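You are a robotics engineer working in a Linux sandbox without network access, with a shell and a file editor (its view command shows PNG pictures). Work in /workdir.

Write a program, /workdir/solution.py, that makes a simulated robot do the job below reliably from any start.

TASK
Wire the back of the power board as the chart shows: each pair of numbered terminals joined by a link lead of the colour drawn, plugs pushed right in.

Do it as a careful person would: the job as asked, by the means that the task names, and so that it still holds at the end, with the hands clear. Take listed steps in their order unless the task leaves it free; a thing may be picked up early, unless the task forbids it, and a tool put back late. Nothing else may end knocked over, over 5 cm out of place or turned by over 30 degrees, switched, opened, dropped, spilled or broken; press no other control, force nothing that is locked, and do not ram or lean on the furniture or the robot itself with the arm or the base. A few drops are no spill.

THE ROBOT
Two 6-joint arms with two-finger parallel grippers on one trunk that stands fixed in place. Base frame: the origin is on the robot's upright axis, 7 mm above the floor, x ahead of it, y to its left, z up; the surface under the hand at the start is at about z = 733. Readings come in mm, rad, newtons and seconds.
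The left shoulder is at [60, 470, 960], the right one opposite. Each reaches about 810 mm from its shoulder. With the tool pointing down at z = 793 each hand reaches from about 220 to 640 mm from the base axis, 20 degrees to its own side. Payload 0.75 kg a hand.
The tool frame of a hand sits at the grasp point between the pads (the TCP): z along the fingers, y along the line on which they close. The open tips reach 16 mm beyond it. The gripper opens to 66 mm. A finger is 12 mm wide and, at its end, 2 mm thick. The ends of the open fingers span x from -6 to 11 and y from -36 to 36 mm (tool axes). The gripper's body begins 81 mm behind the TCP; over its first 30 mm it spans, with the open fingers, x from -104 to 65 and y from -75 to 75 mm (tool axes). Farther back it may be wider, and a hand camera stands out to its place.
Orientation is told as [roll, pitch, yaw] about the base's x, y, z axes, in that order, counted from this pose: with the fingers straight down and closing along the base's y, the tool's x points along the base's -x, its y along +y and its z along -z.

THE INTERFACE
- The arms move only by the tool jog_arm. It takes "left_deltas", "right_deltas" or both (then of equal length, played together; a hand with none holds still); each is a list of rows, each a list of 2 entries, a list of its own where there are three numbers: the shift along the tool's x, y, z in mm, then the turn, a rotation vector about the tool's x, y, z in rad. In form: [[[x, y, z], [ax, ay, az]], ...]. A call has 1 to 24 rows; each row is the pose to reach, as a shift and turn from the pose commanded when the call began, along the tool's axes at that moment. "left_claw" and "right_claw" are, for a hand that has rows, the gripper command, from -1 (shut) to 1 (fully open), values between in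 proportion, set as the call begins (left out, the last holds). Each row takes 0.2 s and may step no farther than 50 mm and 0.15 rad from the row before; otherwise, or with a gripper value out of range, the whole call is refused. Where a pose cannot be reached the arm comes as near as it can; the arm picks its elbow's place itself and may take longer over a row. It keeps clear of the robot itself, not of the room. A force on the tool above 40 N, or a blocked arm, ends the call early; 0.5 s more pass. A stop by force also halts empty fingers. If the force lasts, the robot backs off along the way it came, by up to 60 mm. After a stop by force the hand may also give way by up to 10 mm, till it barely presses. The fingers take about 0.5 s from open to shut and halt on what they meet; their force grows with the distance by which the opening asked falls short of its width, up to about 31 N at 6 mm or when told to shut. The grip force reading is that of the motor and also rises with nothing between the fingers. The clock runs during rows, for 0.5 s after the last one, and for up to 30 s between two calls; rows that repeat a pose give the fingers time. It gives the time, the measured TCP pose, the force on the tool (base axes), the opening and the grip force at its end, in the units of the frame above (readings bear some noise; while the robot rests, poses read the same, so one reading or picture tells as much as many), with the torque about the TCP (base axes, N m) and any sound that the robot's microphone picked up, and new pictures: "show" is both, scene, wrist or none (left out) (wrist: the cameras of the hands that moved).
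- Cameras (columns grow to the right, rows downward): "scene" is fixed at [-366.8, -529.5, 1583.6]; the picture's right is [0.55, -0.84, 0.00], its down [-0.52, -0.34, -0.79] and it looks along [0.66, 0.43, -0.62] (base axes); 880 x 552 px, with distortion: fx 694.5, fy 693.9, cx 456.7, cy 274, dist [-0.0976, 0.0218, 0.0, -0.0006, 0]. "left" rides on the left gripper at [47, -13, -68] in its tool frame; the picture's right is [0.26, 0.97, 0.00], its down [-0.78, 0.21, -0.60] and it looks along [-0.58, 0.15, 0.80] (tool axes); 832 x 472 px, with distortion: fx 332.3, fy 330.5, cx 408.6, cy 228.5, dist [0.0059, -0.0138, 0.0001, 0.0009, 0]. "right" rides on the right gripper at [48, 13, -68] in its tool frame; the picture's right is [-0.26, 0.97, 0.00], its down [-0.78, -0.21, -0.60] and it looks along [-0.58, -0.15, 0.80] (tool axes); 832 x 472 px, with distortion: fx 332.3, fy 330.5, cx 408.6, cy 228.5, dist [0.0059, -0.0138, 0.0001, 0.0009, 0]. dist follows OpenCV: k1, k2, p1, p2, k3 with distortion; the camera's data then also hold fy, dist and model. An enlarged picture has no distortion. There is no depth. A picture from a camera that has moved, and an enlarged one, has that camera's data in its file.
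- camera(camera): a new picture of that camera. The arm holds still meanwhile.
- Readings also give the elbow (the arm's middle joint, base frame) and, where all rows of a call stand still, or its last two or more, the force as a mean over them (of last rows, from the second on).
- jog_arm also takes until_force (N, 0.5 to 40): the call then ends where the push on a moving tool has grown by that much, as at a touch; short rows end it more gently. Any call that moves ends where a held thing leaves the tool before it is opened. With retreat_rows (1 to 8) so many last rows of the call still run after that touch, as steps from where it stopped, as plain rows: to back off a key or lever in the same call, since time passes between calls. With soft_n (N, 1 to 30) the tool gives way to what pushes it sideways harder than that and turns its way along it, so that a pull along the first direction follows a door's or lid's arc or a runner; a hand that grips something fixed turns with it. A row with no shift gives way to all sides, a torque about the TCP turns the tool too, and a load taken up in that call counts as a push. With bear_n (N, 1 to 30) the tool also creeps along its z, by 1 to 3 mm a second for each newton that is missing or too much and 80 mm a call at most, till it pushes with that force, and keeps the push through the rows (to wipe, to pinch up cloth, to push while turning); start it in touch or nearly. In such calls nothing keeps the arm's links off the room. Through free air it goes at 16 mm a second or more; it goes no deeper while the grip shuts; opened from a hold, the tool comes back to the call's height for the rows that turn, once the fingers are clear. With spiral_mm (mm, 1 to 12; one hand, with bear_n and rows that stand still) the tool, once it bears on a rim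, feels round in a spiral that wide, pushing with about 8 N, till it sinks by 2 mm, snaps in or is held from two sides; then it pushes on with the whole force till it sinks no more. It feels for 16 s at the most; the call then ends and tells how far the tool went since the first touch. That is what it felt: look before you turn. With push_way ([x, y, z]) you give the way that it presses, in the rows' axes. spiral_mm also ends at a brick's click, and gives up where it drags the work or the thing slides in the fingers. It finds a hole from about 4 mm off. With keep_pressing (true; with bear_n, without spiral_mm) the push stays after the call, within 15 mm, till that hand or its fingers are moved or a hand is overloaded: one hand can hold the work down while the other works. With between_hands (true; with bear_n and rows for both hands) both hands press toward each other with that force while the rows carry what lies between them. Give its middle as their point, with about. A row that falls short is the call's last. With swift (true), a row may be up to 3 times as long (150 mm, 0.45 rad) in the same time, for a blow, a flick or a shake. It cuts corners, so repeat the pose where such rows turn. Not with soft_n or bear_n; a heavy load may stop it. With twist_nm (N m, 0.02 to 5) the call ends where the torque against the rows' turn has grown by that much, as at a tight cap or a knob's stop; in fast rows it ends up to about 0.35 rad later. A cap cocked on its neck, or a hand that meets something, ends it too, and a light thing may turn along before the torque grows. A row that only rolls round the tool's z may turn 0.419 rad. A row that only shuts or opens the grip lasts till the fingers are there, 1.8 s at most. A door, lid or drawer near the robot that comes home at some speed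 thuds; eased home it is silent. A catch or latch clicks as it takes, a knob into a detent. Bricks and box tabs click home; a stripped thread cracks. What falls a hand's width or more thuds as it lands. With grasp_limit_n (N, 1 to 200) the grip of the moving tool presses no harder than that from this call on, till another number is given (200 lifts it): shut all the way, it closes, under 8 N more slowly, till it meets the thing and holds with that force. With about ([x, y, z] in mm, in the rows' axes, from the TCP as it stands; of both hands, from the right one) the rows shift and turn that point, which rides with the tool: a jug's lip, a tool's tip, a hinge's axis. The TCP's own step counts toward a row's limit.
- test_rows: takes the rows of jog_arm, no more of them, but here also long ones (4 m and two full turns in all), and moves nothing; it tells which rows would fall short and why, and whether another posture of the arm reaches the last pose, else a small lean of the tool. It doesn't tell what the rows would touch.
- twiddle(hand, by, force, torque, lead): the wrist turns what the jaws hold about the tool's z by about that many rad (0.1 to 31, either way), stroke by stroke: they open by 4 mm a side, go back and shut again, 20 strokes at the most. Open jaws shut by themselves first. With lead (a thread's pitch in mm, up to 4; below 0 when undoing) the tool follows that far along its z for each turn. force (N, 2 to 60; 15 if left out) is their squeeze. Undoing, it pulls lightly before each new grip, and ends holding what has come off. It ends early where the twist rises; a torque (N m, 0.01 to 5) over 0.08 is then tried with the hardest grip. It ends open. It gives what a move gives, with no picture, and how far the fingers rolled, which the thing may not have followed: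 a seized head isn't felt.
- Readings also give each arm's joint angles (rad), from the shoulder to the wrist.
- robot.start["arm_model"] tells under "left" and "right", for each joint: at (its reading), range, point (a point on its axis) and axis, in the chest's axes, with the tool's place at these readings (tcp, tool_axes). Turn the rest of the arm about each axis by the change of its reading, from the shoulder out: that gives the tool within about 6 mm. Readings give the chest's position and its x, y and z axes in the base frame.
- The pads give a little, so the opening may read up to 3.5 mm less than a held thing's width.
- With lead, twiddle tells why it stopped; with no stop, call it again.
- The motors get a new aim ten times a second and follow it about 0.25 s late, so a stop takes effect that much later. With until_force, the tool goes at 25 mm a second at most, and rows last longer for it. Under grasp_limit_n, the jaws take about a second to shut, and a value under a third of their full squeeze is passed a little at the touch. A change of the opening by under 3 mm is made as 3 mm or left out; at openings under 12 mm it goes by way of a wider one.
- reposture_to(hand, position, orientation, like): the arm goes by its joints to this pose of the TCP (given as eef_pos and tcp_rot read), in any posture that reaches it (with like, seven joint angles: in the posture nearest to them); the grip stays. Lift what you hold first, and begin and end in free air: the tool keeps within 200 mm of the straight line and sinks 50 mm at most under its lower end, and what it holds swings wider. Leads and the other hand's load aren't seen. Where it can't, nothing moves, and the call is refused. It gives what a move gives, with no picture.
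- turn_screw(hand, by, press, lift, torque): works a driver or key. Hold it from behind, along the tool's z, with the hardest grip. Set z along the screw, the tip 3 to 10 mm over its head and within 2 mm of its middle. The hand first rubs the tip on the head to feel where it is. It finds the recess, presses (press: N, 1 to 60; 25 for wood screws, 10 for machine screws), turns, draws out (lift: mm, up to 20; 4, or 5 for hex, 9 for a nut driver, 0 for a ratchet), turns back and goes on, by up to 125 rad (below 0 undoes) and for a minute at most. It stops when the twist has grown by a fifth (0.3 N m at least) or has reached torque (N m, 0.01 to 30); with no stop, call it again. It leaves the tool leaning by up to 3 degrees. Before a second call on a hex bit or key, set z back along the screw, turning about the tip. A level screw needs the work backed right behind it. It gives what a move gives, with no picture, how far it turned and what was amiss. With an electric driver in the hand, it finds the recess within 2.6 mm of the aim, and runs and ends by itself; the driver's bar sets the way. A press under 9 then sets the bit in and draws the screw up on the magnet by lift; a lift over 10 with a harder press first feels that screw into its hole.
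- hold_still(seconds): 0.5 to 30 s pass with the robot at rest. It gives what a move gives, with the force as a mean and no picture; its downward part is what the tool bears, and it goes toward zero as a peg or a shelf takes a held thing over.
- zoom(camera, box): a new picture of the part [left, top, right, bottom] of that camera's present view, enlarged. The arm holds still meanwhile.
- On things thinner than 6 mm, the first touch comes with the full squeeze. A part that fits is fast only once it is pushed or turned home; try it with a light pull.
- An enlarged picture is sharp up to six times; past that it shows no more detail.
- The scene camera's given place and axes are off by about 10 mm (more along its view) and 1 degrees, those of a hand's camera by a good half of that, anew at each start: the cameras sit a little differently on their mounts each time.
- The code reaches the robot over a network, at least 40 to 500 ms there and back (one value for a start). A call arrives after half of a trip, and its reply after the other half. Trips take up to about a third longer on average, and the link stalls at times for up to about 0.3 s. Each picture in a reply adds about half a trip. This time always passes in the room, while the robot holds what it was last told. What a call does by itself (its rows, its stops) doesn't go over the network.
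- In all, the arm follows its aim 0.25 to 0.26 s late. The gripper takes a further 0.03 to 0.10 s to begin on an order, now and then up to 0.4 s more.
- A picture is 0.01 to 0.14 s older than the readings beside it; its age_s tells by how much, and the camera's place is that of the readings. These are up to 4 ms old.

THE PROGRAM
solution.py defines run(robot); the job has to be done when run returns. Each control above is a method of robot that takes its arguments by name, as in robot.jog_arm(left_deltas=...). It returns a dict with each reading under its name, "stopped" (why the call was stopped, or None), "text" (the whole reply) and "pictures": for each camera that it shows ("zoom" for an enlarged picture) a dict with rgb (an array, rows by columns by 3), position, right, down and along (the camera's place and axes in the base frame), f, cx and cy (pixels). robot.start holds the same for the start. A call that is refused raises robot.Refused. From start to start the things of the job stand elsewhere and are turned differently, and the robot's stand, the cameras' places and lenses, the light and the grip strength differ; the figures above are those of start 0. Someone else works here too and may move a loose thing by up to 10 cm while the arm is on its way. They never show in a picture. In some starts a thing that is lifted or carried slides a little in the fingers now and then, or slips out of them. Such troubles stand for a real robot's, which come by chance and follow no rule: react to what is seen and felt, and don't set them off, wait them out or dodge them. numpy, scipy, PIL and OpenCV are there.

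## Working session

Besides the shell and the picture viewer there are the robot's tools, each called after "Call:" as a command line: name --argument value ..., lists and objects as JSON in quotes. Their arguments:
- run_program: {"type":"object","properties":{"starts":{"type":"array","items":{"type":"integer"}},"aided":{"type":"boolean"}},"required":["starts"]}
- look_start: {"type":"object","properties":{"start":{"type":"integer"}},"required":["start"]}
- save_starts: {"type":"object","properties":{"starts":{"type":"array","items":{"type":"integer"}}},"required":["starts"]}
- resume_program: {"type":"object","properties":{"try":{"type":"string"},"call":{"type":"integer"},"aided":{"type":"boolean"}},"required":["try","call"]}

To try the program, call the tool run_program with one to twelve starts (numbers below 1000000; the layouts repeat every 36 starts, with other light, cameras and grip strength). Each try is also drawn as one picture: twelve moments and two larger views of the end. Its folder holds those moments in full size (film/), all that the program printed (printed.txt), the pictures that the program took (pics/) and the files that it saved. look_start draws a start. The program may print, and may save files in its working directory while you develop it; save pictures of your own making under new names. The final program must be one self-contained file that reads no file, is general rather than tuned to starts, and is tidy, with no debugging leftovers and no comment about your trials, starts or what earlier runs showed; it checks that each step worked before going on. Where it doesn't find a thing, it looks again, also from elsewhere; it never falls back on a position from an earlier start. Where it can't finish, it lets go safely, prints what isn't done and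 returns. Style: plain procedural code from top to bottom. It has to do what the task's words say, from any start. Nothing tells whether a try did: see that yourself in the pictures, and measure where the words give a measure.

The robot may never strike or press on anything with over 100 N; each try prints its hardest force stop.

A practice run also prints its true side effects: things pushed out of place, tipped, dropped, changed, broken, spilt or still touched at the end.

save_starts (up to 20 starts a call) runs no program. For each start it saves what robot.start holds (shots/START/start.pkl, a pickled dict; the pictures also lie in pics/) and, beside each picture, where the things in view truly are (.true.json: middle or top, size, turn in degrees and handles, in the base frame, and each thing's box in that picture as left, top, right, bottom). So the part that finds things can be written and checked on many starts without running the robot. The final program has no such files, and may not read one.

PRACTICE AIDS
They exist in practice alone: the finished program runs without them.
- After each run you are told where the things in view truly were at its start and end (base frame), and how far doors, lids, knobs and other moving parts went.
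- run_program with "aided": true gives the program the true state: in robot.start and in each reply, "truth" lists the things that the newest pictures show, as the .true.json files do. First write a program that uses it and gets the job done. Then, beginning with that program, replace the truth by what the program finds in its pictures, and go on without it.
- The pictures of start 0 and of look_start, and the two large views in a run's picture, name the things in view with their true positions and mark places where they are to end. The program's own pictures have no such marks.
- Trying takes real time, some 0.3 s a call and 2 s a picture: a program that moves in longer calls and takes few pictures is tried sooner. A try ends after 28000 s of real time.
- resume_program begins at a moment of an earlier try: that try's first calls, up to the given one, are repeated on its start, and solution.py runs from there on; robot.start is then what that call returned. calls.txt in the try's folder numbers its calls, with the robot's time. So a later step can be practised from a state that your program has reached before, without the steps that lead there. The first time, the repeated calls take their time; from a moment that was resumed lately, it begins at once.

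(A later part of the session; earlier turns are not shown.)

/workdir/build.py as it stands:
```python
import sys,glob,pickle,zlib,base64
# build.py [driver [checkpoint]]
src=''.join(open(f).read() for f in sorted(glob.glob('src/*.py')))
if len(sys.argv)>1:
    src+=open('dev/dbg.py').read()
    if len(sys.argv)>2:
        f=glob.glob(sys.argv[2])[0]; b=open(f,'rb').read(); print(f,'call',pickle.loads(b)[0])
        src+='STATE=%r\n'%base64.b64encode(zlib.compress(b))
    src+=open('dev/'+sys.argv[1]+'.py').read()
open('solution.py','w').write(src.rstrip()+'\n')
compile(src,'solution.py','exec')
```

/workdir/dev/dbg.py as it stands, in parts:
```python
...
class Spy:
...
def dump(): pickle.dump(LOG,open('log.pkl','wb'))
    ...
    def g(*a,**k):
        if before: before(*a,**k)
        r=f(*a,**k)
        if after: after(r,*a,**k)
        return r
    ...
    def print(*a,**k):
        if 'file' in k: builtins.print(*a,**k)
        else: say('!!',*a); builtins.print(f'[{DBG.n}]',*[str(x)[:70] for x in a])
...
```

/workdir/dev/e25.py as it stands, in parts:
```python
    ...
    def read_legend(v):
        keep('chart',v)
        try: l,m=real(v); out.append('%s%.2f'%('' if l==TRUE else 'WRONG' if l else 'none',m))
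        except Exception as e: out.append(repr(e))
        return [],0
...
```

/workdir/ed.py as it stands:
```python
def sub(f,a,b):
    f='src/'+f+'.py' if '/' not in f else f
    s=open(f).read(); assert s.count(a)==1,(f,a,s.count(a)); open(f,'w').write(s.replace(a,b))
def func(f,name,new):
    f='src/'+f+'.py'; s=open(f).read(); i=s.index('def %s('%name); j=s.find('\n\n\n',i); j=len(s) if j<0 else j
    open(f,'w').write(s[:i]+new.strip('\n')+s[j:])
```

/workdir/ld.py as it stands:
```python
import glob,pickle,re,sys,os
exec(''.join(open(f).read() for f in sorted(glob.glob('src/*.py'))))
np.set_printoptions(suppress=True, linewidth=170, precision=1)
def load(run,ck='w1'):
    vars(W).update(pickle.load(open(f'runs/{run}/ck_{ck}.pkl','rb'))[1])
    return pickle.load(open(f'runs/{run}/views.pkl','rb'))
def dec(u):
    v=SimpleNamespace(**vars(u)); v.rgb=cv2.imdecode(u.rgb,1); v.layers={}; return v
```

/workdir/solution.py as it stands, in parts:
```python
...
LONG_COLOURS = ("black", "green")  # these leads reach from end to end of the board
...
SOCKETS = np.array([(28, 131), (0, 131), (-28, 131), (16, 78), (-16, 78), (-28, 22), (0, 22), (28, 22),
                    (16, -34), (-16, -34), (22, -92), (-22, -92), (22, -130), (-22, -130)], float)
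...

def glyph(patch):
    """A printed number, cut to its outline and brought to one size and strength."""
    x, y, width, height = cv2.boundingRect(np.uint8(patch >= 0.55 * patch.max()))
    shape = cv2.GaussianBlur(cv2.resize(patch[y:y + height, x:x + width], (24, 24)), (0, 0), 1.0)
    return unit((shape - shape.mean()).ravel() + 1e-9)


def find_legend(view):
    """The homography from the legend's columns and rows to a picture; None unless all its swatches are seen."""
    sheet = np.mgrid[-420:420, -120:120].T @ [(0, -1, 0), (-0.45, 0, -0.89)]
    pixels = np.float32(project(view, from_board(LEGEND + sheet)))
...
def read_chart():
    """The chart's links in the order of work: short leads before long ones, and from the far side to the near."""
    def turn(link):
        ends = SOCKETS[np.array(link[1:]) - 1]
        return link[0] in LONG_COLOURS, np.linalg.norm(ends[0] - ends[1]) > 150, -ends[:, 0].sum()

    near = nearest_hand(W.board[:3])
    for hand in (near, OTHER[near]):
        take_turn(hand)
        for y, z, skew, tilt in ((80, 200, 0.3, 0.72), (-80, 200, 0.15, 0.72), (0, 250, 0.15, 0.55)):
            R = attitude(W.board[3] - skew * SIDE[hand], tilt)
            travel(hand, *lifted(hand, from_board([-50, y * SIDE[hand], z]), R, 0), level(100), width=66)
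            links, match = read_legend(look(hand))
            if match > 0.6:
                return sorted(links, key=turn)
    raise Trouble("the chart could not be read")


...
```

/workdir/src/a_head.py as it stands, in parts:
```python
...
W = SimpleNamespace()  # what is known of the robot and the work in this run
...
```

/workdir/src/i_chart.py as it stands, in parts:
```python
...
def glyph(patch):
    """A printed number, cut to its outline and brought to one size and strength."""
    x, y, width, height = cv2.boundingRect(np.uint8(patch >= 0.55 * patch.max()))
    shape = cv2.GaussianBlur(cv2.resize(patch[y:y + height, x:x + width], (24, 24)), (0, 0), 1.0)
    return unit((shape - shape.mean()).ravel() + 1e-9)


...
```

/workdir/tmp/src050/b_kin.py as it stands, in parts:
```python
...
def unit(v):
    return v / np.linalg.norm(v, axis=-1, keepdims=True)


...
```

```bash
cd /workdir && cat > t72.py <<'E'
from ld import *
import ld
data=[]; labels=[]
for s in (0,4,33,1,5,7,8,11):
    V=load('053_start%d'%s); T=[np.median(p,0) for p in W.labels]; labels.append(W.labels)
    for i,e in enumerate(V):
        if e[1]!='chart': continue
        it=iter(V[i+1:]); ld.look_at=lambda *a: dec(next(it)[2]); raw=[]
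        ld.glyph=lambda p:(raw.append(p),glyph(p))[1]
        l,m=read_legend(dec(e[2])); data.append((s,m,raw[:14]))
for s in (0,3,4,6,9,10,12,14,26,33,34,35):
    load('052_start%d'%s); labels.append(W.labels)
pickle.dump((data,labels),open('tmp/gl.pkl','wb'))
rows=[np.hstack([cv2.resize(np.median(p,0),(80,72)) for p in L]) for L in labels[:12]]
cv2.imwrite('tmp/m.png',255-np.vstack(rows).clip(0,1)*255)
E
OMP_NUM_THREADS=1 python3 t72.py
cat > t73.py <<'E'
from ld import *
np.set_printoptions(precision=2)
data,labels=pickle.load(open('tmp/gl.pkl','rb'))
true=np.array([1,4,5,6,7,11,8,9,2,14,10,12,3,13])-1
def g0(patch,b=1.,th=.55,pad=0):
    x, y, w, h = cv2.boundingRect(np.uint8(patch >= th * patch.max()))
    s = cv2.GaussianBlur(np.pad(cv2.resize(patch[y:y + h, x:x + w], (24, 24)),pad), (0, 0), b)
    return unit((s - s.mean()).ravel() + 1e-9)
def gm(patch,b=1.,th=.2,k=5.,hp=0):
    p=np.float32(np.maximum(patch-th*patch.max(),0)); m=cv2.moments(p)
    sx,sy=np.sqrt(m['mu20']/m['m00']),np.sqrt(m['mu02']/m['m00']); cx,cy=m['m10']/m['m00'],m['m01']/m['m00']
    G=np.mgrid[-12:12.5,-12:12.5].T/k*[sx,sy]+[cx,cy]
    s=cv2.GaussianBlur(cv2.remap(p,np.float32(G),None,cv2.INTER_LINEAR),(0,0),b)
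    if hp: s=s-cv2.GaussianBlur(s,(0,0),hp)
    return unit((s - s.mean()).ravel() + 1e-9)
def test(name,g,agg=lambda p:np.median(p,0)):
    N=[(m,np.array([g(p) for p in raw])) for s,m,raw in data]; lo=[];mar=[];bad=[];wrong=0
    for L in labels:
        T=np.array([g(agg(p)) for p in L]); a=[];b=[]
        for m,n in N:
            M=(n@T.T)[:,true]; d=np.diag(M); r,c=linear_sum_assignment(-M)
            if m<.3: bad.append(M[r,c].min()); continue
            wrong+=(c!=r).any(); S=d[:,None]+d-M-M.T+9*np.eye(14); a.append(d.min()); b.append(S.min())
        lo.append(min(a)); mar.append(min(b))
    print(name,'wrong',wrong,'low',np.sort(lo)[:4],'margin',np.sort(mar)[:3],'garbage',round(max(bad),2))
for b in (1,1.6,2.2):
    for th in (.55,.4): test(('box',b,th),lambda p:g0(p,b,th))
for b in (.7,1.1,1.5):
    for th in (.15,.3):
        for k,hp in ((5,0),(7,0),(6,4)): test(('mom',b,th,k,hp),lambda p:gm(p,b,th,k,hp))
E
OMP_NUM_THREADS=1 python3 t73.py
```

```text
('box', 1, 0.55) wrong 1 low [0.38 0.58 0.62 0.63] margin [-0.    0.15  0.15] garbage 0.33
('box', 1, 0.4) wrong 0 low [0.76 0.81 0.81 0.85] margin [0.28 0.31 0.31] garbage 0.34
('box', 1.6, 0.55) wrong 18 low [0.4  0.63 0.64 0.64] margin [-0.05  0.08  0.08] garbage 0.35
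('box', 1.6, 0.4) wrong 0 low [0.81 0.84 0.85 0.87] margin [0.28 0.28 0.28] garbage 0.35
('box', 2.2, 0.55) wrong 40 low [0.44 0.63 0.64 0.65] margin [-0.08  0.02  0.02] garbage 0.34
('box', 2.2, 0.4) wrong 0 low [0.82 0.83 0.84 0.84] margin [0.23 0.23 0.25] garbage 0.37
('mom', 0.7, 0.15, 5, 0) wrong 0 low [0.92 0.94 0.94 0.94] margin [0.17 0.18 0.18] garbage 0.61
('mom', 0.7, 0.15, 7, 0) wrong 0 low [0.86 0.89 0.89 0.89] margin [0.33 0.34 0.35] garbage 0.38
('mom', 0.7, 0.15, 6, 4) wrong 0 low [0.87 0.89 0.89 0.9 ] margin [0.25 0.25 0.25] garbage 0.49
('mom', 0.7, 0.3, 5, 0) wrong 0 low [0.86 0.87 0.88 0.88] margin [0.16 0.17 0.17] garbage 0.57
('mom', 0.7, 0.3, 7, 0) wrong 0 low [0.75 0.78 0.79 0.81] margin [0.3  0.3  0.31] garbage 0.36
('mom', 0.7, 0.3, 6, 4) wrong 0 low [0.78 0.79 0.8  0.82] margin [0.25 0.25 0.26] garbage 0.46
('mom', 1.1, 0.15, 5, 0) wrong 0 low [0.95 0.96 0.96 0.96] margin [0.11 0.11 0.11] garbage 0.68
('mom', 1.1, 0.15, 7, 0) wrong 0 low [0.87 0.9  0.9  0.91] margin [0.29 0.29 0.3 ] garbage 0.38
('mom', 1.1, 0.15, 6, 4) wrong 0 low [0.89 0.91 0.91 0.92] margin [0.2  0.21 0.21] garbage 0.54
('mom', 1.1, 0.3, 5, 0) wrong 0 low [0.9  0.91 0.91 0.91] margin [0.1  0.11 0.11] garbage 0.65
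('mom', 1.1, 0.3, 7, 0) wrong 0 low [0.78 0.81 0.82 0.82] margin [0.25 0.26 0.27] garbage 0.36
('mom', 1.1, 0.3, 6, 4) wrong 0 low [0.81 0.82 0.84 0.85] margin [0.18 0.18 0.19] garbage 0.51
('mom', 1.5, 0.15, 5, 0) wrong 0 low [0.96 0.97 0.97 0.97] margin [0.07 0.07 0.07] garbage 0.78
('mom', 1.5, 0.15, 7, 0) wrong 0 low [0.88 0.9  0.91 0.91] margin [0.25 0.26 0.26] garbage 0.36
('mom', 1.5, 0.15, 6, 4) wrong 0 low [0.92 0.92 0.93 0.94] margin [0.14 0.15 0.15] garbage 0.58
('mom', 1.5, 0.3, 5, 0) wrong 0 low [0.93 0.93 0.93 0.93] margin [0.06 0.06 0.06] garbage 0.78
('mom', 1.5, 0.3, 7, 0) wrong 0 low [0.8  0.82 0.83 0.84] margin [0.22 0.22 0.23] garbage 0.36
('mom', 1.5, 0.3, 6, 4) wrong 0 low [0.84 0.85 0.87 0.87] margin [0.13 0.13 0.13] garbage 0.56[ WARN:0@3.259] global loadsave.cpp:1063 imwrite_ Unsupported depth image for selected encoder is fallbacked to CV_8U.
```

View /workdir/tmp/m.png

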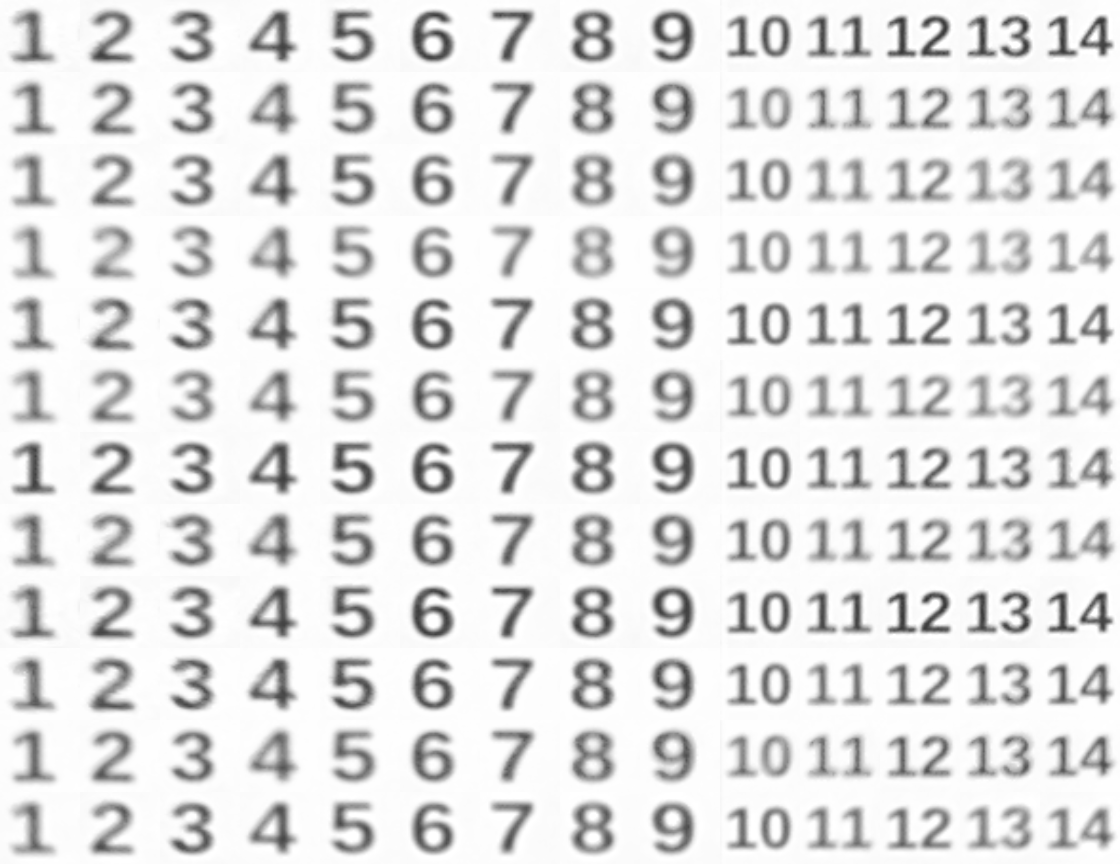

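```bash
cd /workdir && cat > /tmp/e1.py <<'E'
from ed import *
func('i_chart','glyph','''def glyph(patch):
    """A printed number, centred and brought to one size and strength."""
    weights = np.float32(np.maximum(patch - 0.15 * patch.max(), 0) + 1e-6)
    places = np.indices(patch.shape).reshape(2, -1).T[:, ::-1]
    centre = np.average(places, 0, weights.ravel())
    spread = np.sqrt(np.average((places - centre) ** 2, 0, weights.ravel()))
    shape = cv2.remap(weights, np.float32(centre + spread * np.mgrid[-12:13, -12:13].T / 7), None, cv2.INTER_LINEAR)
    shape = cv2.GaussianBlur(shape, (0, 0), 0.7)
    return unit((shape - shape.mean()).ravel() + 1e-9)
''')
sub('i_chart','if match > 0.6:','if match > 0.65:')
E
PYTHONPATH=. python3 /tmp/e1.py
sed -i '/^for b in (1,1.6/,$d' t73.py; echo "test('now',glyph); print(glyph(np.zeros((5,1)))[:3])" >> t73.py; OMP_NUM_THREADS=1 python3 t73.py
python3 - <<'E'
from ld import *
def turn(link):
    ends = SOCKETS[np.array(link[1:]) - 1]
    return link[0] in LONG_COLOURS, np.linalg.norm(ends[0] - ends[1]) > 150, -ends[:, 0].sum()
print(sorted([('red',1,4),('red',5,6),('yellow',7,11),('yellow',8,9),('black',2,14),('black',10,12),('green',3,13)],key=turn))
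E
python3 build.py; python3 -m pyflakes solution.py 2>&1 | head; awk 'length>120' solution.py | wc -l; wc solution.py; cp -r src tmp/src054; cat src/g_pick.py src/h_fit.py
```

```text
now wrong 0 low [0.86 0.89 0.89 0.89] margin [0.33 0.34 0.35] garbage 0.38
[-0.11 -0.11 -0.11]
[('red', 1, 4), ('yellow', 8, 9), ('yellow', 7, 11), ('red', 5, 6), ('black', 10, 12), ('green', 3, 13), ('black', 2, 14)]
python3.13: No module named pyflakes
5
 1906 12794 91681 solution.py
# ---------------------------------------------------------------- finding and picking up plugs

def look_at(hand, point, reach):
    """An enlarged picture of what lies within reach of a point."""
    own = SimpleNamespace(K=W.lens[hand])
    own.C, own.R = camera_pose(hand, *pose(hand))
    half = np.clip(own.K[0, 0] * reach / ((point - own.C) @ own.R[:, 2]), 40, 200)
    size = half * np.array(W.frame) / W.frame[1]
    centre = np.clip(project(own, point), size, W.frame - size)
    return look(hand, np.r_[centre - size, centre + size])


def survey(hand, spot):
    """A picture from above a spot."""
    spot = np.r_[spot[:2], min(ground(spot), level(MAT)) + RADIUS]
    camera = camera_pose(hand, np.zeros(3), np.eye(3))[0]
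    take_turn(hand)
    travel(hand, *reach_out(hand, spot, camera + 270 * unit(FINGERTIP - camera), -0.25), level(90), width=66)
    view = look(hand)
    view.spot = spot
    return view


def is_fitted(plug):
    """Whether a sighting is of a plug that already stands in a socket."""
    sight = unit(middle(plug) - plug.view.C)
    return any(np.linalg.norm(np.cross(socket_at(n) + BODY / 2 * UP - plug.view.C, sight)) < 9
               for n, colour in W.fitted.items() if colour == plug.colour)


def check_loose(plug):
    """Pulling at a plug that stands in a socket would lift the board."""
    offsets = np.linalg.norm((from_board(SOCKETS) - plug.base)[:, :2], axis=1)
    if offsets.min() < 6 and plug.axis[2] < -0.9:
        W.fitted.setdefault(int(offsets.argmin()) + 1, plug.colour)
        raise Trouble("a plug that seemed loose stands in a socket")


def recognise(views, guess):
    """The loose plug that enlarged pictures show near a guess, or None."""
    guesses = [other for other in find_plugs(views[-1], guess.colour, middle(guess), 45) if not is_fitted(other)]
    guesses.sort(key=lambda other: np.linalg.norm(middle(other) - middle(guess)) / 40 - other.score)
    best = None
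    for other in guesses[:1] + [guess] + guesses[1:2]:
        plug = resting_plug(views, other)
        if plug.score > (best.score if best else 0.22) and not is_fitted(plug):
            best = plug
        if best and best.score > SURE:
            break
    return best


def loose_plugs(view, colour, count, doubt):
    """Plugs in a survey picture, confirmed in enlarged ones till so many are sure; `doubt` rates their places."""
    def promise(guess):
        x, y, _ = to_board(middle(guess))
        shadowed = colour == "black" and abs(x) < 75 and abs(y - 7) < 175
        return guess.score - 0.2 * shadowed - (x < TABLE_EDGE) - doubt(middle(guess))

    guesses = [guess for guess in find_plugs(view, colour, view.spot, 250)
               if promise(guess) > 0.2 and ground(guess.base) < level(1) and not is_fitted(guess)]
    plugs = []
    for guess in sorted(guesses, key=promise, reverse=True)[:7]:
        plug = recognise([look_at(view.hand, middle(guess), 42)], guess)
        if plug and doubt(middle(plug)) < 1 and all(off_plug(other, middle(plug)) > 6 for other in plugs):
            plugs.append(plug)
        if sum(plug.score > SURE for plug in plugs) == count:
            break
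    return plugs


def clutter(plug):
    """Points, a millimetre apart, of the cords and other plugs near a plug; unlike shadows they have sharp edges."""
    view, corner = plug.view, middle(plug) - [45, 45, 0]
    points = corner + np.mgrid[:90, :90, :1].T[0]
    own = plug.base + W.board[4] * np.linspace(-BODY - TAIL, PIN - RADIUS, 30)[:, None] * plug.axis
    away = np.linalg.norm(points[:, :, None] - on_level(view, project(view, own), corner[2]), axis=3).min(2)
    light = np.log(cv2.GaussianBlur(view.rgb.astype(np.float32), (0, 0), 1.5) + 12)
    slope = np.hypot(*np.gradient(light, axis=(0, 1))).max(2) * view.K[0, 0] / np.linalg.norm(plug.base - view.C)
    slope = top_view(view, corner, away.shape, 1.0, cv2.dilate(slope, disc(5)))
    sharp = cv2.dilate(np.uint8((slope > 0.35) & (away > RADIUS + 2.8)), disc(7)) > 0
    covered = np.zeros(away.shape, bool)
    for colour in COLOURS:
        top = np.nan_to_num(top_view(view, corner, away.shape, 1.0, tint(view, colour)))
        covered |= (cv2.morphologyEx(top, cv2.MORPH_TOPHAT, disc(31)) > 0.3) & (top > 0.55)
    return points[covered & sharp & (away > RADIUS + 1)]


def hindrance(fixed, loose, p, R, width):
    """The cost of a grasp that comes too near to fixed points or gets loose ones between the fingers."""
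    x, y, _ = ((loose - p) @ R).T
    caught = np.sum((x > -5) & (x < 11) & (np.abs(y) < width / 2 + 3))
    return min(caught / 12, 6) + 3 * max(2 - clearance(fixed, p, R, width), 0)


def plan_grasp(hand, plug):
    """The best way to take a plug: by the rear of its body, from above, with the pin toward the camera.

    Where there is no room for that, any hold will do to lay it elsewhere first.
    """
    yaw, dip = np.arctan2(-plug.axis[1], -plug.axis[0]), np.arcsin(-plug.axis[2])
    floor = max(min(middle(plug)[2], level(MAT + 2)) - 1, middle(plug)[2] - 7, ground(middle(plug)) + 1)
    fixed, loose = obstacles(middle(plug), floor), clutter(plug)
    ways = sorted((abs(tilt) + 2 * abs(skew) + 3 * abs(roll) + 3 * (flip or tilt - dip > 0.2), flip, skew, tilt, roll)
                  for flip in (0, 1) for skew in (0, -0.3, 0.3, -0.6, 0.6) for roll in (0, -0.17, 0.17)
                  for tilt in (0, -0.15, 0.08, 0.16, -0.3, 0.3, -0.45, 0.45, 0.6, 0.75))
    best = SimpleNamespace(cost=HOPELESS)
    for effort, flip, skew, tilt, roll in ways:
        R = attitude(yaw + np.pi * flip + skew, tilt, roll)
        for along, dislike in ((-17, 0), (-13, 0.3), (-20, 0.4), (-9, 1.5), (-4, 3.2), (8, 3.5)):
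            point, usable = plug.base + W.board[4] * along * plug.axis, not flip and tilt - dip <= 0.2 and along < -5
            dislike += 0 if usable else min(2 * W.stagings, 6)
            if effort + dislike >= best.cost or not reaches(hand, point - R @ GRIP, R):
                continue
            for room, offset, risk in ((20, 0, 0), (18, 2, 0.3), (18, -2, 0.3), (14, 0, 0.5)):
                p, width = point - R @ (GRIP + [0, offset, 0]), room + 18 * abs(R[:, 1] @ plug.axis)
                cost = effort + dislike + risk + hindrance(fixed, loose, p, R, width)
                if cost < best.cost:
                    best = SimpleNamespace(cost=cost, p=p, R=R, width=width, usable=usable)
    return best


def inspect(hand, plug, grasp):
    """A plug's pose from two pictures taken close by, or from the last alone if they disagree; and whether they do."""
    p, R = lifted(hand, grasp.p - 55 * grasp.R[:, 2], grasp.R, level(20))
    fixed = obstacles(p, level(-10))
    aside = max((lifted(hand, p + 42 * side * R[:, 1], R, p[2] + 20)[0] for side in (1, -1)),
                key=lambda at: clearance(fixed, at, R, 40) + 300 * min(joint_margin(hand, inverse(hand, at, R)), 0.05))
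    travel(hand, aside, R, level(80), width=grasp.width + 14)
    first = look_at(hand, middle(plug), 42)
    move(hand, p, R)
    last = look_at(hand, middle(plug), 42)
    joint = recognise([first, last], plug)
    alone = recognise([last], plug) if joint is None or joint.score < 0.5 else None
    if alone and alone.score > max(SURE, joint.score + 0.2 if joint else 0):
        return alone, True
    if joint is None:
        raise Trouble("a plug was not where it had been seen")
    return joint, False


def pick(hand, plug):
    """Take hold of a plug; tells whether it is held so that it can be swivelled."""
    take_turn(hand)
    grasp = plan_grasp(hand, plug)
    for _ in range(3):
        if grasp.cost >= HOPELESS:
            raise Trouble("a %s plug lies where it cannot be taken" % plug.colour)
        plug, doubtful = inspect(hand, plug, grasp)
        check_loose(plug)
        before, grasp = grasp, plan_grasp(hand, plug)
        if grasp.cost < HOPELESS and np.linalg.norm(grasp.p - before.p) < 25 and np.sum(grasp.R * before.R) > 2.75:
            break
    else:
        raise Trouble("a plug's place stayed unclear")
    move(hand, grasp.p - 16 * grasp.R[:, 2], grasp.R, step=15, width=grasp.width, grasp_limit_n=200)
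    settle(hand, grasp.p - 15 * grasp.R[:, 2], grasp.R, 1.4, 2)
    again = recognise([look_at(hand, middle(plug), 36)], plug) if doubtful else None
    if again and again.score > SURE and again.axis @ plug.axis > 0.95 and np.linalg.norm(again.base - plug.base) < 15:
        grasp.p += (again.base - plug.base) * [1, 1, 0]
        settle(hand, grasp.p - 15 * grasp.R[:, 2], grasp.R, 1.4, 2)
    lying = (grasp.p + grasp.R @ FINGERTIP)[2] < ground(middle(plug)) + 2.5
    for depth in (-1, 1, 3, 5) if lying else (-1, 1):
        move(hand, grasp.p - depth * UP, grasp.R, step=4, push=0 * UP)
        if (pose(hand)[0] - grasp.p)[2] + depth > 2.2 or pressing(hand) > 9:
            break
    relax(hand)
    grip(hand, 0)
    check_hold(hand)
    move(hand, *lifted(hand, *pose(hand), grasp.p[2] + 45), step=12)
    check_hold(hand)
    return grasp.usable and 7.2 < opening(hand) / W.board[4] < 9.6


def check_hold(hand):
    if opening(hand) < 1.2:
        raise Trouble("the %s hand lost its plug" % hand)


def see_held(hand, colour):
    check_hold(hand)
    p, R = pose(hand)
    return held_plug(look_at(hand, p + R @ (GRIP + [12, 0, 10]), 28), colour)


def lane_spot(hand, y, x=-125.0):
    """The place on the mat in front of the board, nearest to a y on the board, that a hand reaches from above."""
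    while distance(hand, from_board([x, y, MAT])) > 570 and y * SIDE[hand] < 300:
        y += 10 * SIDE[hand]
    return from_board([x, y, MAT + RADIUS])


def trail_down(hand, spot, toward):
    """Lift a whole short lead and lower it so that its other plug comes to lie at a spot."""
    way, hanging = unit((toward - spot) * [1, 1, 0]), GRIP - [45, 0, 0]
    p, R = reach_out(hand, spot - 25 * way + 280 * W.board[4] * UP, hanging)
    travel(hand, p, R, p[2])
    check_hold(hand)
    for ahead, height in ((-25, 240), (10, 205), (30, 150)):
        move(hand, *reach_out(hand, spot + ahead * way + height * W.board[4] * UP, hanging), step=10)
        check_hold(hand)


def put_down(hand, spot):
    """Lay the held plug on the mat, holding it so loosely that it can turn when its pin touches."""
    p, R = reach_out(hand, spot + 4 * UP, GRIP)
    travel(hand, p + 42 * UP + 20 * R[:, 0] * [1, 1, 0], R, crossing_level(hand, p, 70))
    check_hold(hand)
    grip(hand, 0, 7)
    move(hand, p, R, step=6, push=0 * UP)
    grip(hand, 24)
    move(hand, *lifted(hand, *pose(hand), level(20)), step=15)


def find_cords(hand, around):
    """By colour, the points near a place that pictures from three sides all show as cord."""
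    points = around + np.mgrid[-60:61:1.5, -60:61:1.5, -20:70:2].T
    free = points[..., 2] > ground(points.reshape(-1, 3)).reshape(points.shape[:3])
    found = {colour: free.copy() for colour in COLOURS}
    p, R = reach_out(hand, np.r_[around[:2], level(70)], FINGERTIP + [35, 0, 0], -0.2)
    for aside in ([0, -45, 0], [-35, 0, 0], [0, 45, 0]):
        travel(hand, *lifted(hand, p + R @ aside, R, level(95)), level(95), width=66)
        view = look_at(hand, around, 70)
        millimetre = view.K[0, 0] / np.linalg.norm(around - view.C)
        pixels = project(view, points).reshape(len(points), -1, 2)
        for colour in COLOURS:
            thin = cv2.morphologyEx(np.nan_to_num(tint(view, colour)), cv2.MORPH_TOPHAT, disc(int(6 * millimetre) | 1))
            shown = cv2.dilate(np.float32((thin > 0.35) & (tint(view, colour) > 0.6)), disc(int(2 * millimetre) | 1))
            found[colour] &= sample(shown, pixels).reshape(free.shape) > 0.5
    pieces = {colour: ndimage.label(found[colour])[0] for colour in COLOURS}
    return {colour: points[found[colour] & (np.bincount(piece.ravel())[piece] > 250)] for colour, piece in pieces.items()}


def tow(hand, plug, spot):
    """Lift a plug that lies out of the fingers' reach by its cord, and lay it at a spot; the next look tells if it came."""
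    take_turn(hand)
    tail, plans = plug.base - W.board[4] * (BODY + TAIL) * plug.axis, []
    cords = find_cords(hand, tail - 30 * plug.axis)
    cord, others = cords.pop(plug.colour), np.concatenate(list(cords.values()))
    behind = cord[(off_plug(plug, cord) > 10) & (off_plug(plug, cord) < 90) & ((cord - tail) @ plug.axis < 0)]
    for point in behind[::len(behind) // 60 + 1]:
        piece = cord[np.linalg.norm((cord - point) * [1, 1, 0.5], axis=1) < 8]
        point, (thin, long), ways = piece.mean(0), *np.linalg.eigh(np.cov(piece[:, :2].T, bias=True))
        way = ways[:, 1] * np.sign(ways[:, 1] @ (point - tail)[:2])
        point[2] = max(point[2] - 2, ground(point) + 4)
        fixed = obstacles(point, max(point[2] - 2, ground(point) + 1))
        for flip, tilt in itertools.product((0, 1), (0, -0.3, 0.3, 0.6)):
            R = attitude(np.arctan2(way[1], way[0]) + np.pi * flip, tilt)
            if long > max(2.5 * thin, 9) and reaches(hand, point - R @ GRIP, R):
                cost = 2 * flip + abs(tilt) + np.linalg.norm(point - tail) / 25
                plans.append((cost + hindrance(fixed, others, point - R @ GRIP, R, 14), point - R @ GRIP, R, flip))
    cost, p, R, flip = min(plans + [(HOPELESS, None, None, 0)], key=lambda plan: plan[0])
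    if cost >= HOPELESS:
        raise Trouble("a %s plug lies where it cannot be taken" % plug.colour)
    travel(hand, p - 30 * R[:, 2], R, level(80), width=14, grasp_limit_n=200)
    settle(hand, p - 20 * R[:, 2], R, 1.4, 2)
    move(hand, p, R, step=4, push=0 * UP)
    grip(hand, 0)
    outward = np.sign(to_board(tail)[0]) * heading(W.board[3])
    if not (rise(hand, p[2] + 40, (tail + 30 * outward - p) * [1, 1, 0] + 40 * UP) and rise(hand, level(110))):
        grip(hand, 24)
        raise Trouble("a cord would not come free")
    length = np.linalg.norm(p + R @ GRIP - tail) + PIN + BODY + TAIL
    travel(hand, *reach_out(hand, spot + (length + 15) * UP, GRIP), level(110))
    move(hand, *reach_out(hand, spot + (-0.3 if flip else 0.45) * length * heading(W.board[3]) + 45 * UP, GRIP), step=8)
    withdraw(hand)


# ---------------------------------------------------------------- fitting plugs

def upright_pose(hand, number, axis, tip):
    """The roomiest attitude that holds a plug upright over a socket, and its merit; under 0 it will not do."""
    hole, best = socket_at(number), (-9.0, None)
    fixed, lean = obstacles(hole, level(5)), from_rotvec(unit(np.cross(axis, UP)) * np.arccos(axis[2]))
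    for skew in np.arange(-1.5, 1.51, 0.1):
        R = attitude(bearing(hand, hole) + skew) @ lean
        margin = min(joint_margin(hand, inverse(hand, hole + z * UP - R @ tip, R)) for z in (-14, 20))
< truncated lines 284-311 >
...nt_margin(hand, inverse(hand, *poses[k])) for k in (0, 6, 11))
            room = min(clearance(fixed, *poses[k], 9) for k in (0, 6, 11))
            plans.append((min(room, 6) + 100 * min(margin, 0.05), frame, poses))
    _, frame, poses = max(plans, key=lambda plan: plan[0])
    R = poses[0][1]
    start = pivot - R @ (held.tip - 1.5 * held.axis) + 5 * frame[:, 0]
    travel(hand, start + 20 * frame[:, 2] - 20 * heading(W.board[3]), R, crossing_level(hand, start, 35))
    check_hold(hand)
    move(hand, start + 8 * frame[:, 2], R, step=8)
    settle(hand, start, R, 1.2, 3)
    grip(hand, 0, 7)
    follow(hand, [inverse(hand, p - frame[:, 0], R) for p, R in poses[:1] + poses + poses[-1:]], push=0 * UP)
    grip(hand, 0)
    shift(hand, 3 * frame[:, 0], step=3, push=0 * UP)
    shift(hand, 45 * frame[:, 2] - 15 * heading(W.board[3]))


def point_out(hand, colour, number):
    """Swivel the held plug until it points out of the fingers as a socket needs it."""
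    held, angle, beyond = see_held(hand, colour), best_angle(hand, number), 0.1
    for _ in range(4):
        if held.score < 0.12 or held.angle > 1.9 or abs(held.axis[1]) > 0.25 or (held.base - GRIP) @ held.axis < 5:
            raise Trouble("a plug sits askew in the fingers")
        if held.angle < angle + 0.2:
            return held
        swivel(hand, held, angle - beyond)
        before, held = held.angle, see_held(hand, colour)
        if held.angle > min(before - 0.1, angle + 0.55):
            W.misses[hand] += 1
        else:
            beyond += 0.7 * (held.angle - angle)
    return held


def hold_over(hand, held, number, height):
    """Bring the held plug upright over a socket, at a height on the way; gives it as seen there, and the attitude."""
    axis = held.axis
    for allowed in (0.05, 0.06, 0.1):
        merit, R = upright_pose(hand, number, axis, held.tip)
        if merit < 0:
            raise Trouble("a plug sits awkwardly in the fingers")
        p = socket_at(number) - R @ held.tip
        if to_board(pose(hand)[0])[0] < -70:
            travel(hand, from_board([-80, SOCKETS[number - 1, 1], height]) - R @ held.tip, R, level(40))
        if np.linalg.norm(pose(hand)[0] - p) > 35 or np.sum(pose(hand)[1] * R) < 2.9:
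            travel(hand, p + min(height, 40) * UP, R, p[2] + height)
        move(hand, p + 12 * UP, R, step=8)
        seen = see_held(hand, held.colour)
        held = seen if seen.score > min(held.score, 0.3) else held
        held.view = seen.view
        if held.axis @ axis > np.cos(allowed):
            return held, R
        axis = unit(held.axis + axis) if held.axis @ axis > np.cos(0.1) else held.axis
    raise Trouble("a plug would not stay upright")


def steer(hand, tip, R, place, **options):
    """Move the held plug's tip toward a place; tells where it has got to."""
    move(hand, place - R @ tip, R, **options)
    check_hold(hand)
    p, axes = pose(hand)
    return p + axes @ tip


def touch_down(hand, tip, R, spot):
    """Set the pin on a block, which tells how far from the camera its tip really is."""
    steer(hand, tip, R, spot + 10 * UP, step=5)
    steer(hand, tip, R, spot + 5 * UP, step=5)
    for depth in (2, 4.5, 7):
        touch = (steer(hand, tip, R, spot - depth * UP, step=2, push=0 * UP) - spot)[2]
        if touch + depth > 2.2 or pressing(hand) > 9:
            break
    sight = unit(tip - camera_pose(hand, np.zeros(3), np.eye(3))[0])
    return tip - sight * np.clip(touch, -5, 3) / (R @ sight)[2]


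def feel_in(hand, tip, R, ring):
    """Feel a pin into a socket and push it on as far as the grip allows; tells where the tip is, from the ring."""
    def go(to, **options):
        return steer(hand, tip, R, ring + to, **options) - ring

    offsets = np.mgrid[-4:4.1:0.25, -4:4.1:0.25, 0:1].reshape(3, -1).T
    chance = np.exp(-np.linalg.norm(offsets, axis=1) / 0.7)
    landed = pose(hand)[0] + pose(hand)[1] @ tip - ring
    for _ in range(7):
        aim = offsets[cv2.GaussianBlur(chance.reshape(33, 33), (0, 0), 3).argmax()]
        go(landed * [1, 1, 0] + 4 * UP, step=4, push=0 * UP)
        go(aim + 3 * UP, step=4)
        landed = go(aim - 3.5 * UP, step=2, push=-1.5 * UP)
        if landed[2] < -1.6:
            aim = landed * [1, 1, 0]
            for force in (4, 8, 12, 14, 16):
                landed = go(aim + (landed[2] - 2.5) * UP, step=2, push=-force * UP)
                if landed[2] < -8 or pressing(hand) > 20 or (force > 10 and landed[2] > -3.5):
                    break
            if landed[2] < -3.5:
                break
        chance *= 1 - 0.9 * np.exp(-(np.linalg.norm((offsets - landed)[:, :2], axis=1) / 1.2) ** 4)
    relax(hand)
    return landed


def sweep(hand, tip, R, ring, way):
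    """Push a cord off a socket with the held plug's pin: along a way, or against it if there is more room."""
    fixed, near = obstacles(ring, level(5)), np.cross(way, UP) * np.sign(np.cross(way, UP) @ R[:, 0])

    def free(at):
        return (np.linalg.norm((fixed - at)[:, :2], axis=1).min(initial=50) > RADIUS + 2
                and clearance(fixed, at - R @ tip, R, 9) > 1 and reaches(hand, at - R @ tip, R))

    lines = [[ring + 1.5 * UP + back * near + sign * far * way for far in range(-8, 29, 4)]
             for sign in (1, -1) for back in (8, -8)]
    lines = [list(itertools.takewhile(free, line)) for line in lines]
    line = lines[np.argmax([len(line) - rank for rank, line in enumerate(lines)])]
    if len(line) > 3:
        tip = touch_down(hand, tip, R, ring - 6.5 * way)
        steer(hand, tip, R, ring - 6.5 * way + 6 * UP, step=4, push=0 * UP)
        for at in (line[0] + 5 * UP, line[0], line[-1], line[-2] + 8 * UP):
            steer(hand, tip, R, at, step=3)


def clear_socket(hand, held, number, height):
    """Hold a plug over a socket with no cord across it, if that can be had.

    Gives the plug as seen there, the hand's attitude, the socket's ring and a way from it that is free of cords.
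    """
    for sign in (1, 1, -1, 0):
        held, R = hold_over(hand, held, number, height)
        ring = ring_near(held.view, number)
        ring = socket_at(number) if ring is None else ring
        cord = cord_across(held.view, ring)
        if cord is None or not sign:
            return held, R, ring, unit(R[:, 0] * [1, 1, 0]) if cord is None else -cord
        sweep(hand, held.tip, R, ring, sign * cord)


def insert(hand, held, number, height):
    """Get the held plug's pin well into a socket; tells where the socket was felt and how far the plug stands out."""
    for attempt in range(3):
        held, R, ring, beside = clear_socket(hand, held, number, height)
        tip = touch_down(hand, held.tip, R, ring + 6.5 * rot_z(2.1 * attempt) @ beside)
        W.engaged, W.fitted[number] = True, held.colour
        landed = feel_in(hand, tip, R, ring)
        if landed[2] < -4.5:
            # A plug that folds over in the fingers lets the hand sink too, but takes it aside.
            seen = see_held(hand, held.colour) if np.linalg.norm(landed[:2]) > 2.5 else held
            if seen.score < 0.25 or seen.axis @ held.axis > np.cos(0.3):
                return ring + landed * [1, 1, 0], W.board[4] * PIN + landed[2]
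            held = seen
        shift(hand, (12 - landed[2]) * UP, step=4)
        W.engaged = False
        del W.fitted[number]
    raise Trouble("the pin did not go in")


def push_home(hand, p, R, sway, floor):
    """Press straight down over a place, then rocking to all sides, with a force that is kept by its reading."""
    excess = 0.0
    for force, x, y in ((12, 0, 0), (22, 0, 0), (28, 0, 0), (30, 1, 0), (30, -1, 0), (30, 0, 1), (30, 0, -1), (32, 0, 0)):
        z = pose(hand)[0][2]
        if z < floor or opening(hand) < 2.5:
            break
        try:
            move(hand, np.r_[p[:2], z], R, step=1, push=np.array([sway * x, sway * y, excess - force]))
        except Trouble:
            return
        if z - pose(hand)[0][2] < 0.6 or pressing(hand) > force:
            excess = np.clip(excess + 0.6 * (pressing(hand) - force), -8, 15)
    relax(hand)


def press(hand, R, hole, gap, sway):
    """Take a plug that stands in its socket by the tail and push it home; tells how far it still stands out."""
    scale, lean = W.board[4], -R[2, 0]
    edge = FINGERTIP + [3.5 * lean, 0, 0]
    p = hole + (scale * BODY + gap + 2 + (5.1 - 3.5 * lean) * lean) * UP - R @ edge
    back = unit(R[:, 0] * [1, 1, 0])
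    for grope in (5 * back - 2 * UP, -10 * back, 5 * back - 4 * UP, 4 * back, 0):
        grip(hand, 15)
        move(hand, p, R, step=6)
        settle(hand, p, R, 1.0, 3)
        grip(hand, 0)
        if 3.2 < opening(hand) / scale < 7.4:
            break
        p = p + (5 * UP if opening(hand) > 5 else -4 * UP if opening(hand) > 1.2 else grope)
    else:
        raise Trouble("a plug's tail could not be taken")
    push_home(hand, p, R, sway, level(BODY - 5) - (R @ edge)[2])
    # The tail tapers, so the opening tells how far above the plug's body the fingertips hold it.
    tips = pose(hand)[0] + pose(hand)[1] @ edge
    gap = tips[2] - hole[2] - scale * BODY - 2.7 * (6.6 * scale - opening(hand)) - lean
    if not -3.5 < gap < scale * PIN or not 3.2 < opening(hand) / scale < 7.4:
        raise Trouble("the fingers slid off a plug's tail")
    return gap


def rake(hand, hole, way):
    """Draw both fingertips along the block past a plug, to push out a cord that is caught under it."""
    fixed, was, plans = obstacles(hole, level(5)), pose(hand), []
    for lean, skew, flip in itertools.product(np.arange(0, 0.5, 0.06), (0, 0.3, -0.3), (0, np.pi)):
        R = (from_rotvec(lean * np.cross(heading(bearing(hand, hole)), UP))
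             @ attitude(np.arctan2(way[1], way[0]) + skew + flip))
        width = 11.5 + 28 * abs(R[2, 1])
        p = hole + np.abs(R[2, :2]) @ [5.1, 6] * UP - R @ (FINGERTIP - [0, 14 * R[2, 1], 0])
        if straight_path(hand, was, (p + 30 * UP, R)) is None or not reaches(hand, p - 8 * way, R):
            continue
        for far in (15, 11, 7):
            room = min(clearance(fixed, p + at * way, R, width) for at in (-8, far / 2, far))
            if room > -2 and reaches(hand, p + far * way, R):
                merit = min(room, 1) - 8 * lean - 3 * abs(skew) + far / 8 + 0.4 * np.sum(R * was[1])
                plans.append((merit, p, R, width, far))
    if not plans:
        return
    _, p, R, width, far = max(plans, key=lambda plan: plan[0])
    grip(hand, width + 6)
    move(hand, p + 30 * UP, R, step=5)
    move(hand, p - 8 * way + 8 * UP, R, step=5)
    move(hand, p - 8 * way - UP, R, step=3, push=0 * UP)
    skim = p + np.clip((pose(hand)[0] - p)[2] + 1.1, 0.3, 2.8) * UP
    move(hand, skim - 8 * way + UP, R, step=1, push=0 * UP, width=width)
    for at in range(-1, far + 1, 4):
        move(hand, skim + at * way, R, step=2, push=0 * UP)
        if np.linalg.norm(W.reading[hand + "_wrist_force"]) > 25:
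            break
    move(hand, p + 30 * UP, R, step=4, push=0 * UP, width=width + 6)
    move(hand, *was, step=5)


def rise(hand, height, way=None):
    """Draw the fingers back and up, or along a way, step by step; False as soon as something holds the hand."""
    p, R = pose(hand)
    while p[2] < height:
        p = lifted(hand, p + 10 * unit(0.5 * UP - R[:, 2] if way is None else way), R, 0)[0]
        move(hand, p, R, step=5)
        if (p - pose(hand)[0]) @ (UP if way is None else unit(way)) > 5:
            return False
    return True


def back_out(hand, turn, far):
    """The pose that takes the backs of the fingers up to so far from where they are, without going higher."""
    p, R = pose(hand)
    tips, best = p + R @ FINGERTIP, (0, p, R)
    fixed = obstacles(tips, min(level(-1), tips[2]))
    room = min(clearance(fixed, p, R, 15), 1)
    for lean, back, aside, share in itertools.product((0, 0.15, 0.3, 0.45), (0, 12, 24, 36), (0, -0.3, 0.3), (1, 0.5, 0)):
        by = back * (R[:, 0] + aside * R[:, 1])
        by[2] = np.clip(by[2], min(level(10) - tips[2], 0), 0)
        attitudes = [(t, rot_z(t * share * turn) @ R @ rot_y(-t * lean)) for t in (0.35, 0.7, 1)]
        poses = [(tips + t * by - A @ FINGERTIP, A) for t, A in attitudes]
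        merit = min(back + 85 * lean, far) - 0.1 * back - 10 * lean - 5 * abs(aside) + 30 * share * abs(turn)
        if merit > best[0] and all(reaches(hand, *at) and clearance(fixed, *at, 15) >= room for at in poses):
            best = (merit, *poses[-1])
    return best[1:]


def withdraw(hand):
    """Open the fingers and leave the board.

    A standing loop of cord may have slipped over the shoulder on a finger's back, and would lift the board with it.
    So the hand first backs out from under it.
    """
    grip(hand, 15 if W.engaged else max(opening(hand), 18))
    engaged, W.engaged = W.engaged, False
    for turn, far in ((0, 36 * engaged), (0, 70), (0.5, 70), (-0.5, 70)):
        move(hand, *back_out(hand, turn, far), step=5, turn=0.07)
        low = pose(hand)
        if rise(hand, level(70)):
            return
        move(hand, *low, step=5)
    raise Trouble("the hand is caught in a cord")


def seat(hand, number, hole, gap):
    """Push a plug that stands in its socket right in, raking from under it a cord that keeps it out."""
    R, raked = pose(hand)[1], []
    W.engaged = True
    for attempt in range(5):
        felt = press(hand, R, hole, gap, 6 if attempt else 3)
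        W.pressed.add(number)
        gap = (gap + felt) / 2 if attempt and felt > gap - 1.5 else felt
        view = look_at(hand, hole + 6 * UP, 30)
        if gap < {True: 2.8, None: 1.5, False: 0.8 if attempt else -9}[looks_flush(view, W.fitted[number], hole)]:
            W.home.add(number)
            break
        way = cord_under(view, hole, raked)
        if attempt == 4 or (attempt > 1 and way is None):
            W.proud.add(number)
            break
        if way is not None and gap < 4.5:
            raked.append(way)
            rake(hand, hole, way)
    withdraw(hand)


def revisit(hand, number):
    """Look whether a plug stands in a socket after all, and if so seat it."""
    hole, angle = socket_at(number), best_angle(hand, number)
    axis = np.array([np.sin(angle), 0, np.cos(angle)])
    R = upright_pose(hand, number, axis, GRIP + 30 * axis)[1]
    take_turn(hand)
    travel(hand, *lifted(hand, hole - R @ (FINGERTIP + [0, 0, 20]), R, level(85)), level(100), width=30)
    for aside in (0, 18, -36):
        shift(hand, aside * R[:, 1] - abs(aside) / 3 * R[:, 2])
        view = look_at(hand, hole + 15 * UP, 32)
        plug = standing_plug(view, W.fitted[number], number)
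        if plug or is_bare(view, number):
            break
    if plug or (number in W.pressed and not is_bare(view, number)):
        move(hand, *lifted(hand, hole - R @ (FINGERTIP + [0, 0, 15]), R, level(72)), step=8)
        seat(hand, number, hole, max((plug.base - hole)[2], 0) + 1 if plug else 2)
    else:
        W.pressed.discard(number)
        del W.fitted[number]
```

```bash
cd /workdir && grep -nE '^.{121,}$' src/*.py
```

```text
src/e_plugs.py:203:    guesses = [(middles + W.board[4] * BODY / 2 * axis, 0 * middles + axis) for axis in axes if abs(axis @ sight) < 0.95]
src/g_pick.py:231:    return {colour: points[found[colour] & (np.bincount(piece.ravel())[piece] > 250)] for colour, piece in pieces.items()}
src/g_pick.py:235:    """Lift a plug that lies out of the fingers' reach by its cord, and lay it at a spot; the next look tells if it came."""
src/h_fit.py:195:    for force, x, y in ((12, 0, 0), (22, 0, 0), (28, 0, 0), (30, 1, 0), (30, -1, 0), (30, 0, 1), (30, 0, -1), (32, 0, 0)):
src/h_fit.py:282:    for lean, back, aside, share in itertools.product((0, 0.15, 0.3, 0.45), (0, 12, 24, 36), (0, -0.3, 0.3), (1, 0.5, 0)):
```

```bash
cd /workdir && cat > /tmp/e1.py <<'E'
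from ed import *
sub('e_plugs',"0 * middles + axis) for axis in axes if abs(axis @ sight) < 0.95]","0 * middles + axis)\n               for axis in axes if abs(axis @ sight) < 0.95]")
sub('g_pick',"[piece] > 250)] for colour, piece in pieces.items()}","[piece] > 250)]\n            for colour, piece in pieces.items()}")
sub('g_pick',"Lift a plug that lies out of the fingers' reach by its cord, and lay it at a spot; the next look tells if it came.","Lift a plug that the fingers cannot get at by its cord and lay it at a spot; the next look tells if it came.")
sub('h_fit',"(30, 1, 0), (30, -1, 0), (30, 0, 1), (30, 0, -1), (32, 0, 0)):","\n                        (30, 1, 0), (30, -1, 0), (30, 0, 1), (30, 0, -1), (32, 0, 0)):")
sub('h_fit',"(28, 0, 0), \n","(28, 0, 0),\n")
sub('h_fit',"(0, 12, 24, 36), (0, -0.3, 0.3), (1, 0.5, 0)):","(0, 12, 24, 36),\n                                                      (0, -0.3, 0.3), (1, 0.5, 0)):")
E
PYTHONPATH=. python3 /tmp/e1.py; python3 build.py; cat > lint.py <<'E'
import symtable,builtins,re
src=open('solution.py').read(); t=symtable.symtable(src,'s','exec')
top={s.get_name() for s in t.get_symbols() if s.is_assigned() or s.is_imported()}; used=set()
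def walk(t):
    for s in t.get_symbols():
        if s.is_global() and s.is_referenced(): used.add(s.get_name())
    for c in t.get_children(): walk(c)
walk(t)
print('undefined',used-top-set(dir(builtins)),'unused',top-used)
E
python3 lint.py; rm -r tmp/src054; cp -r src tmp/src054
```

```text
undefined set() unused {'run'}
```

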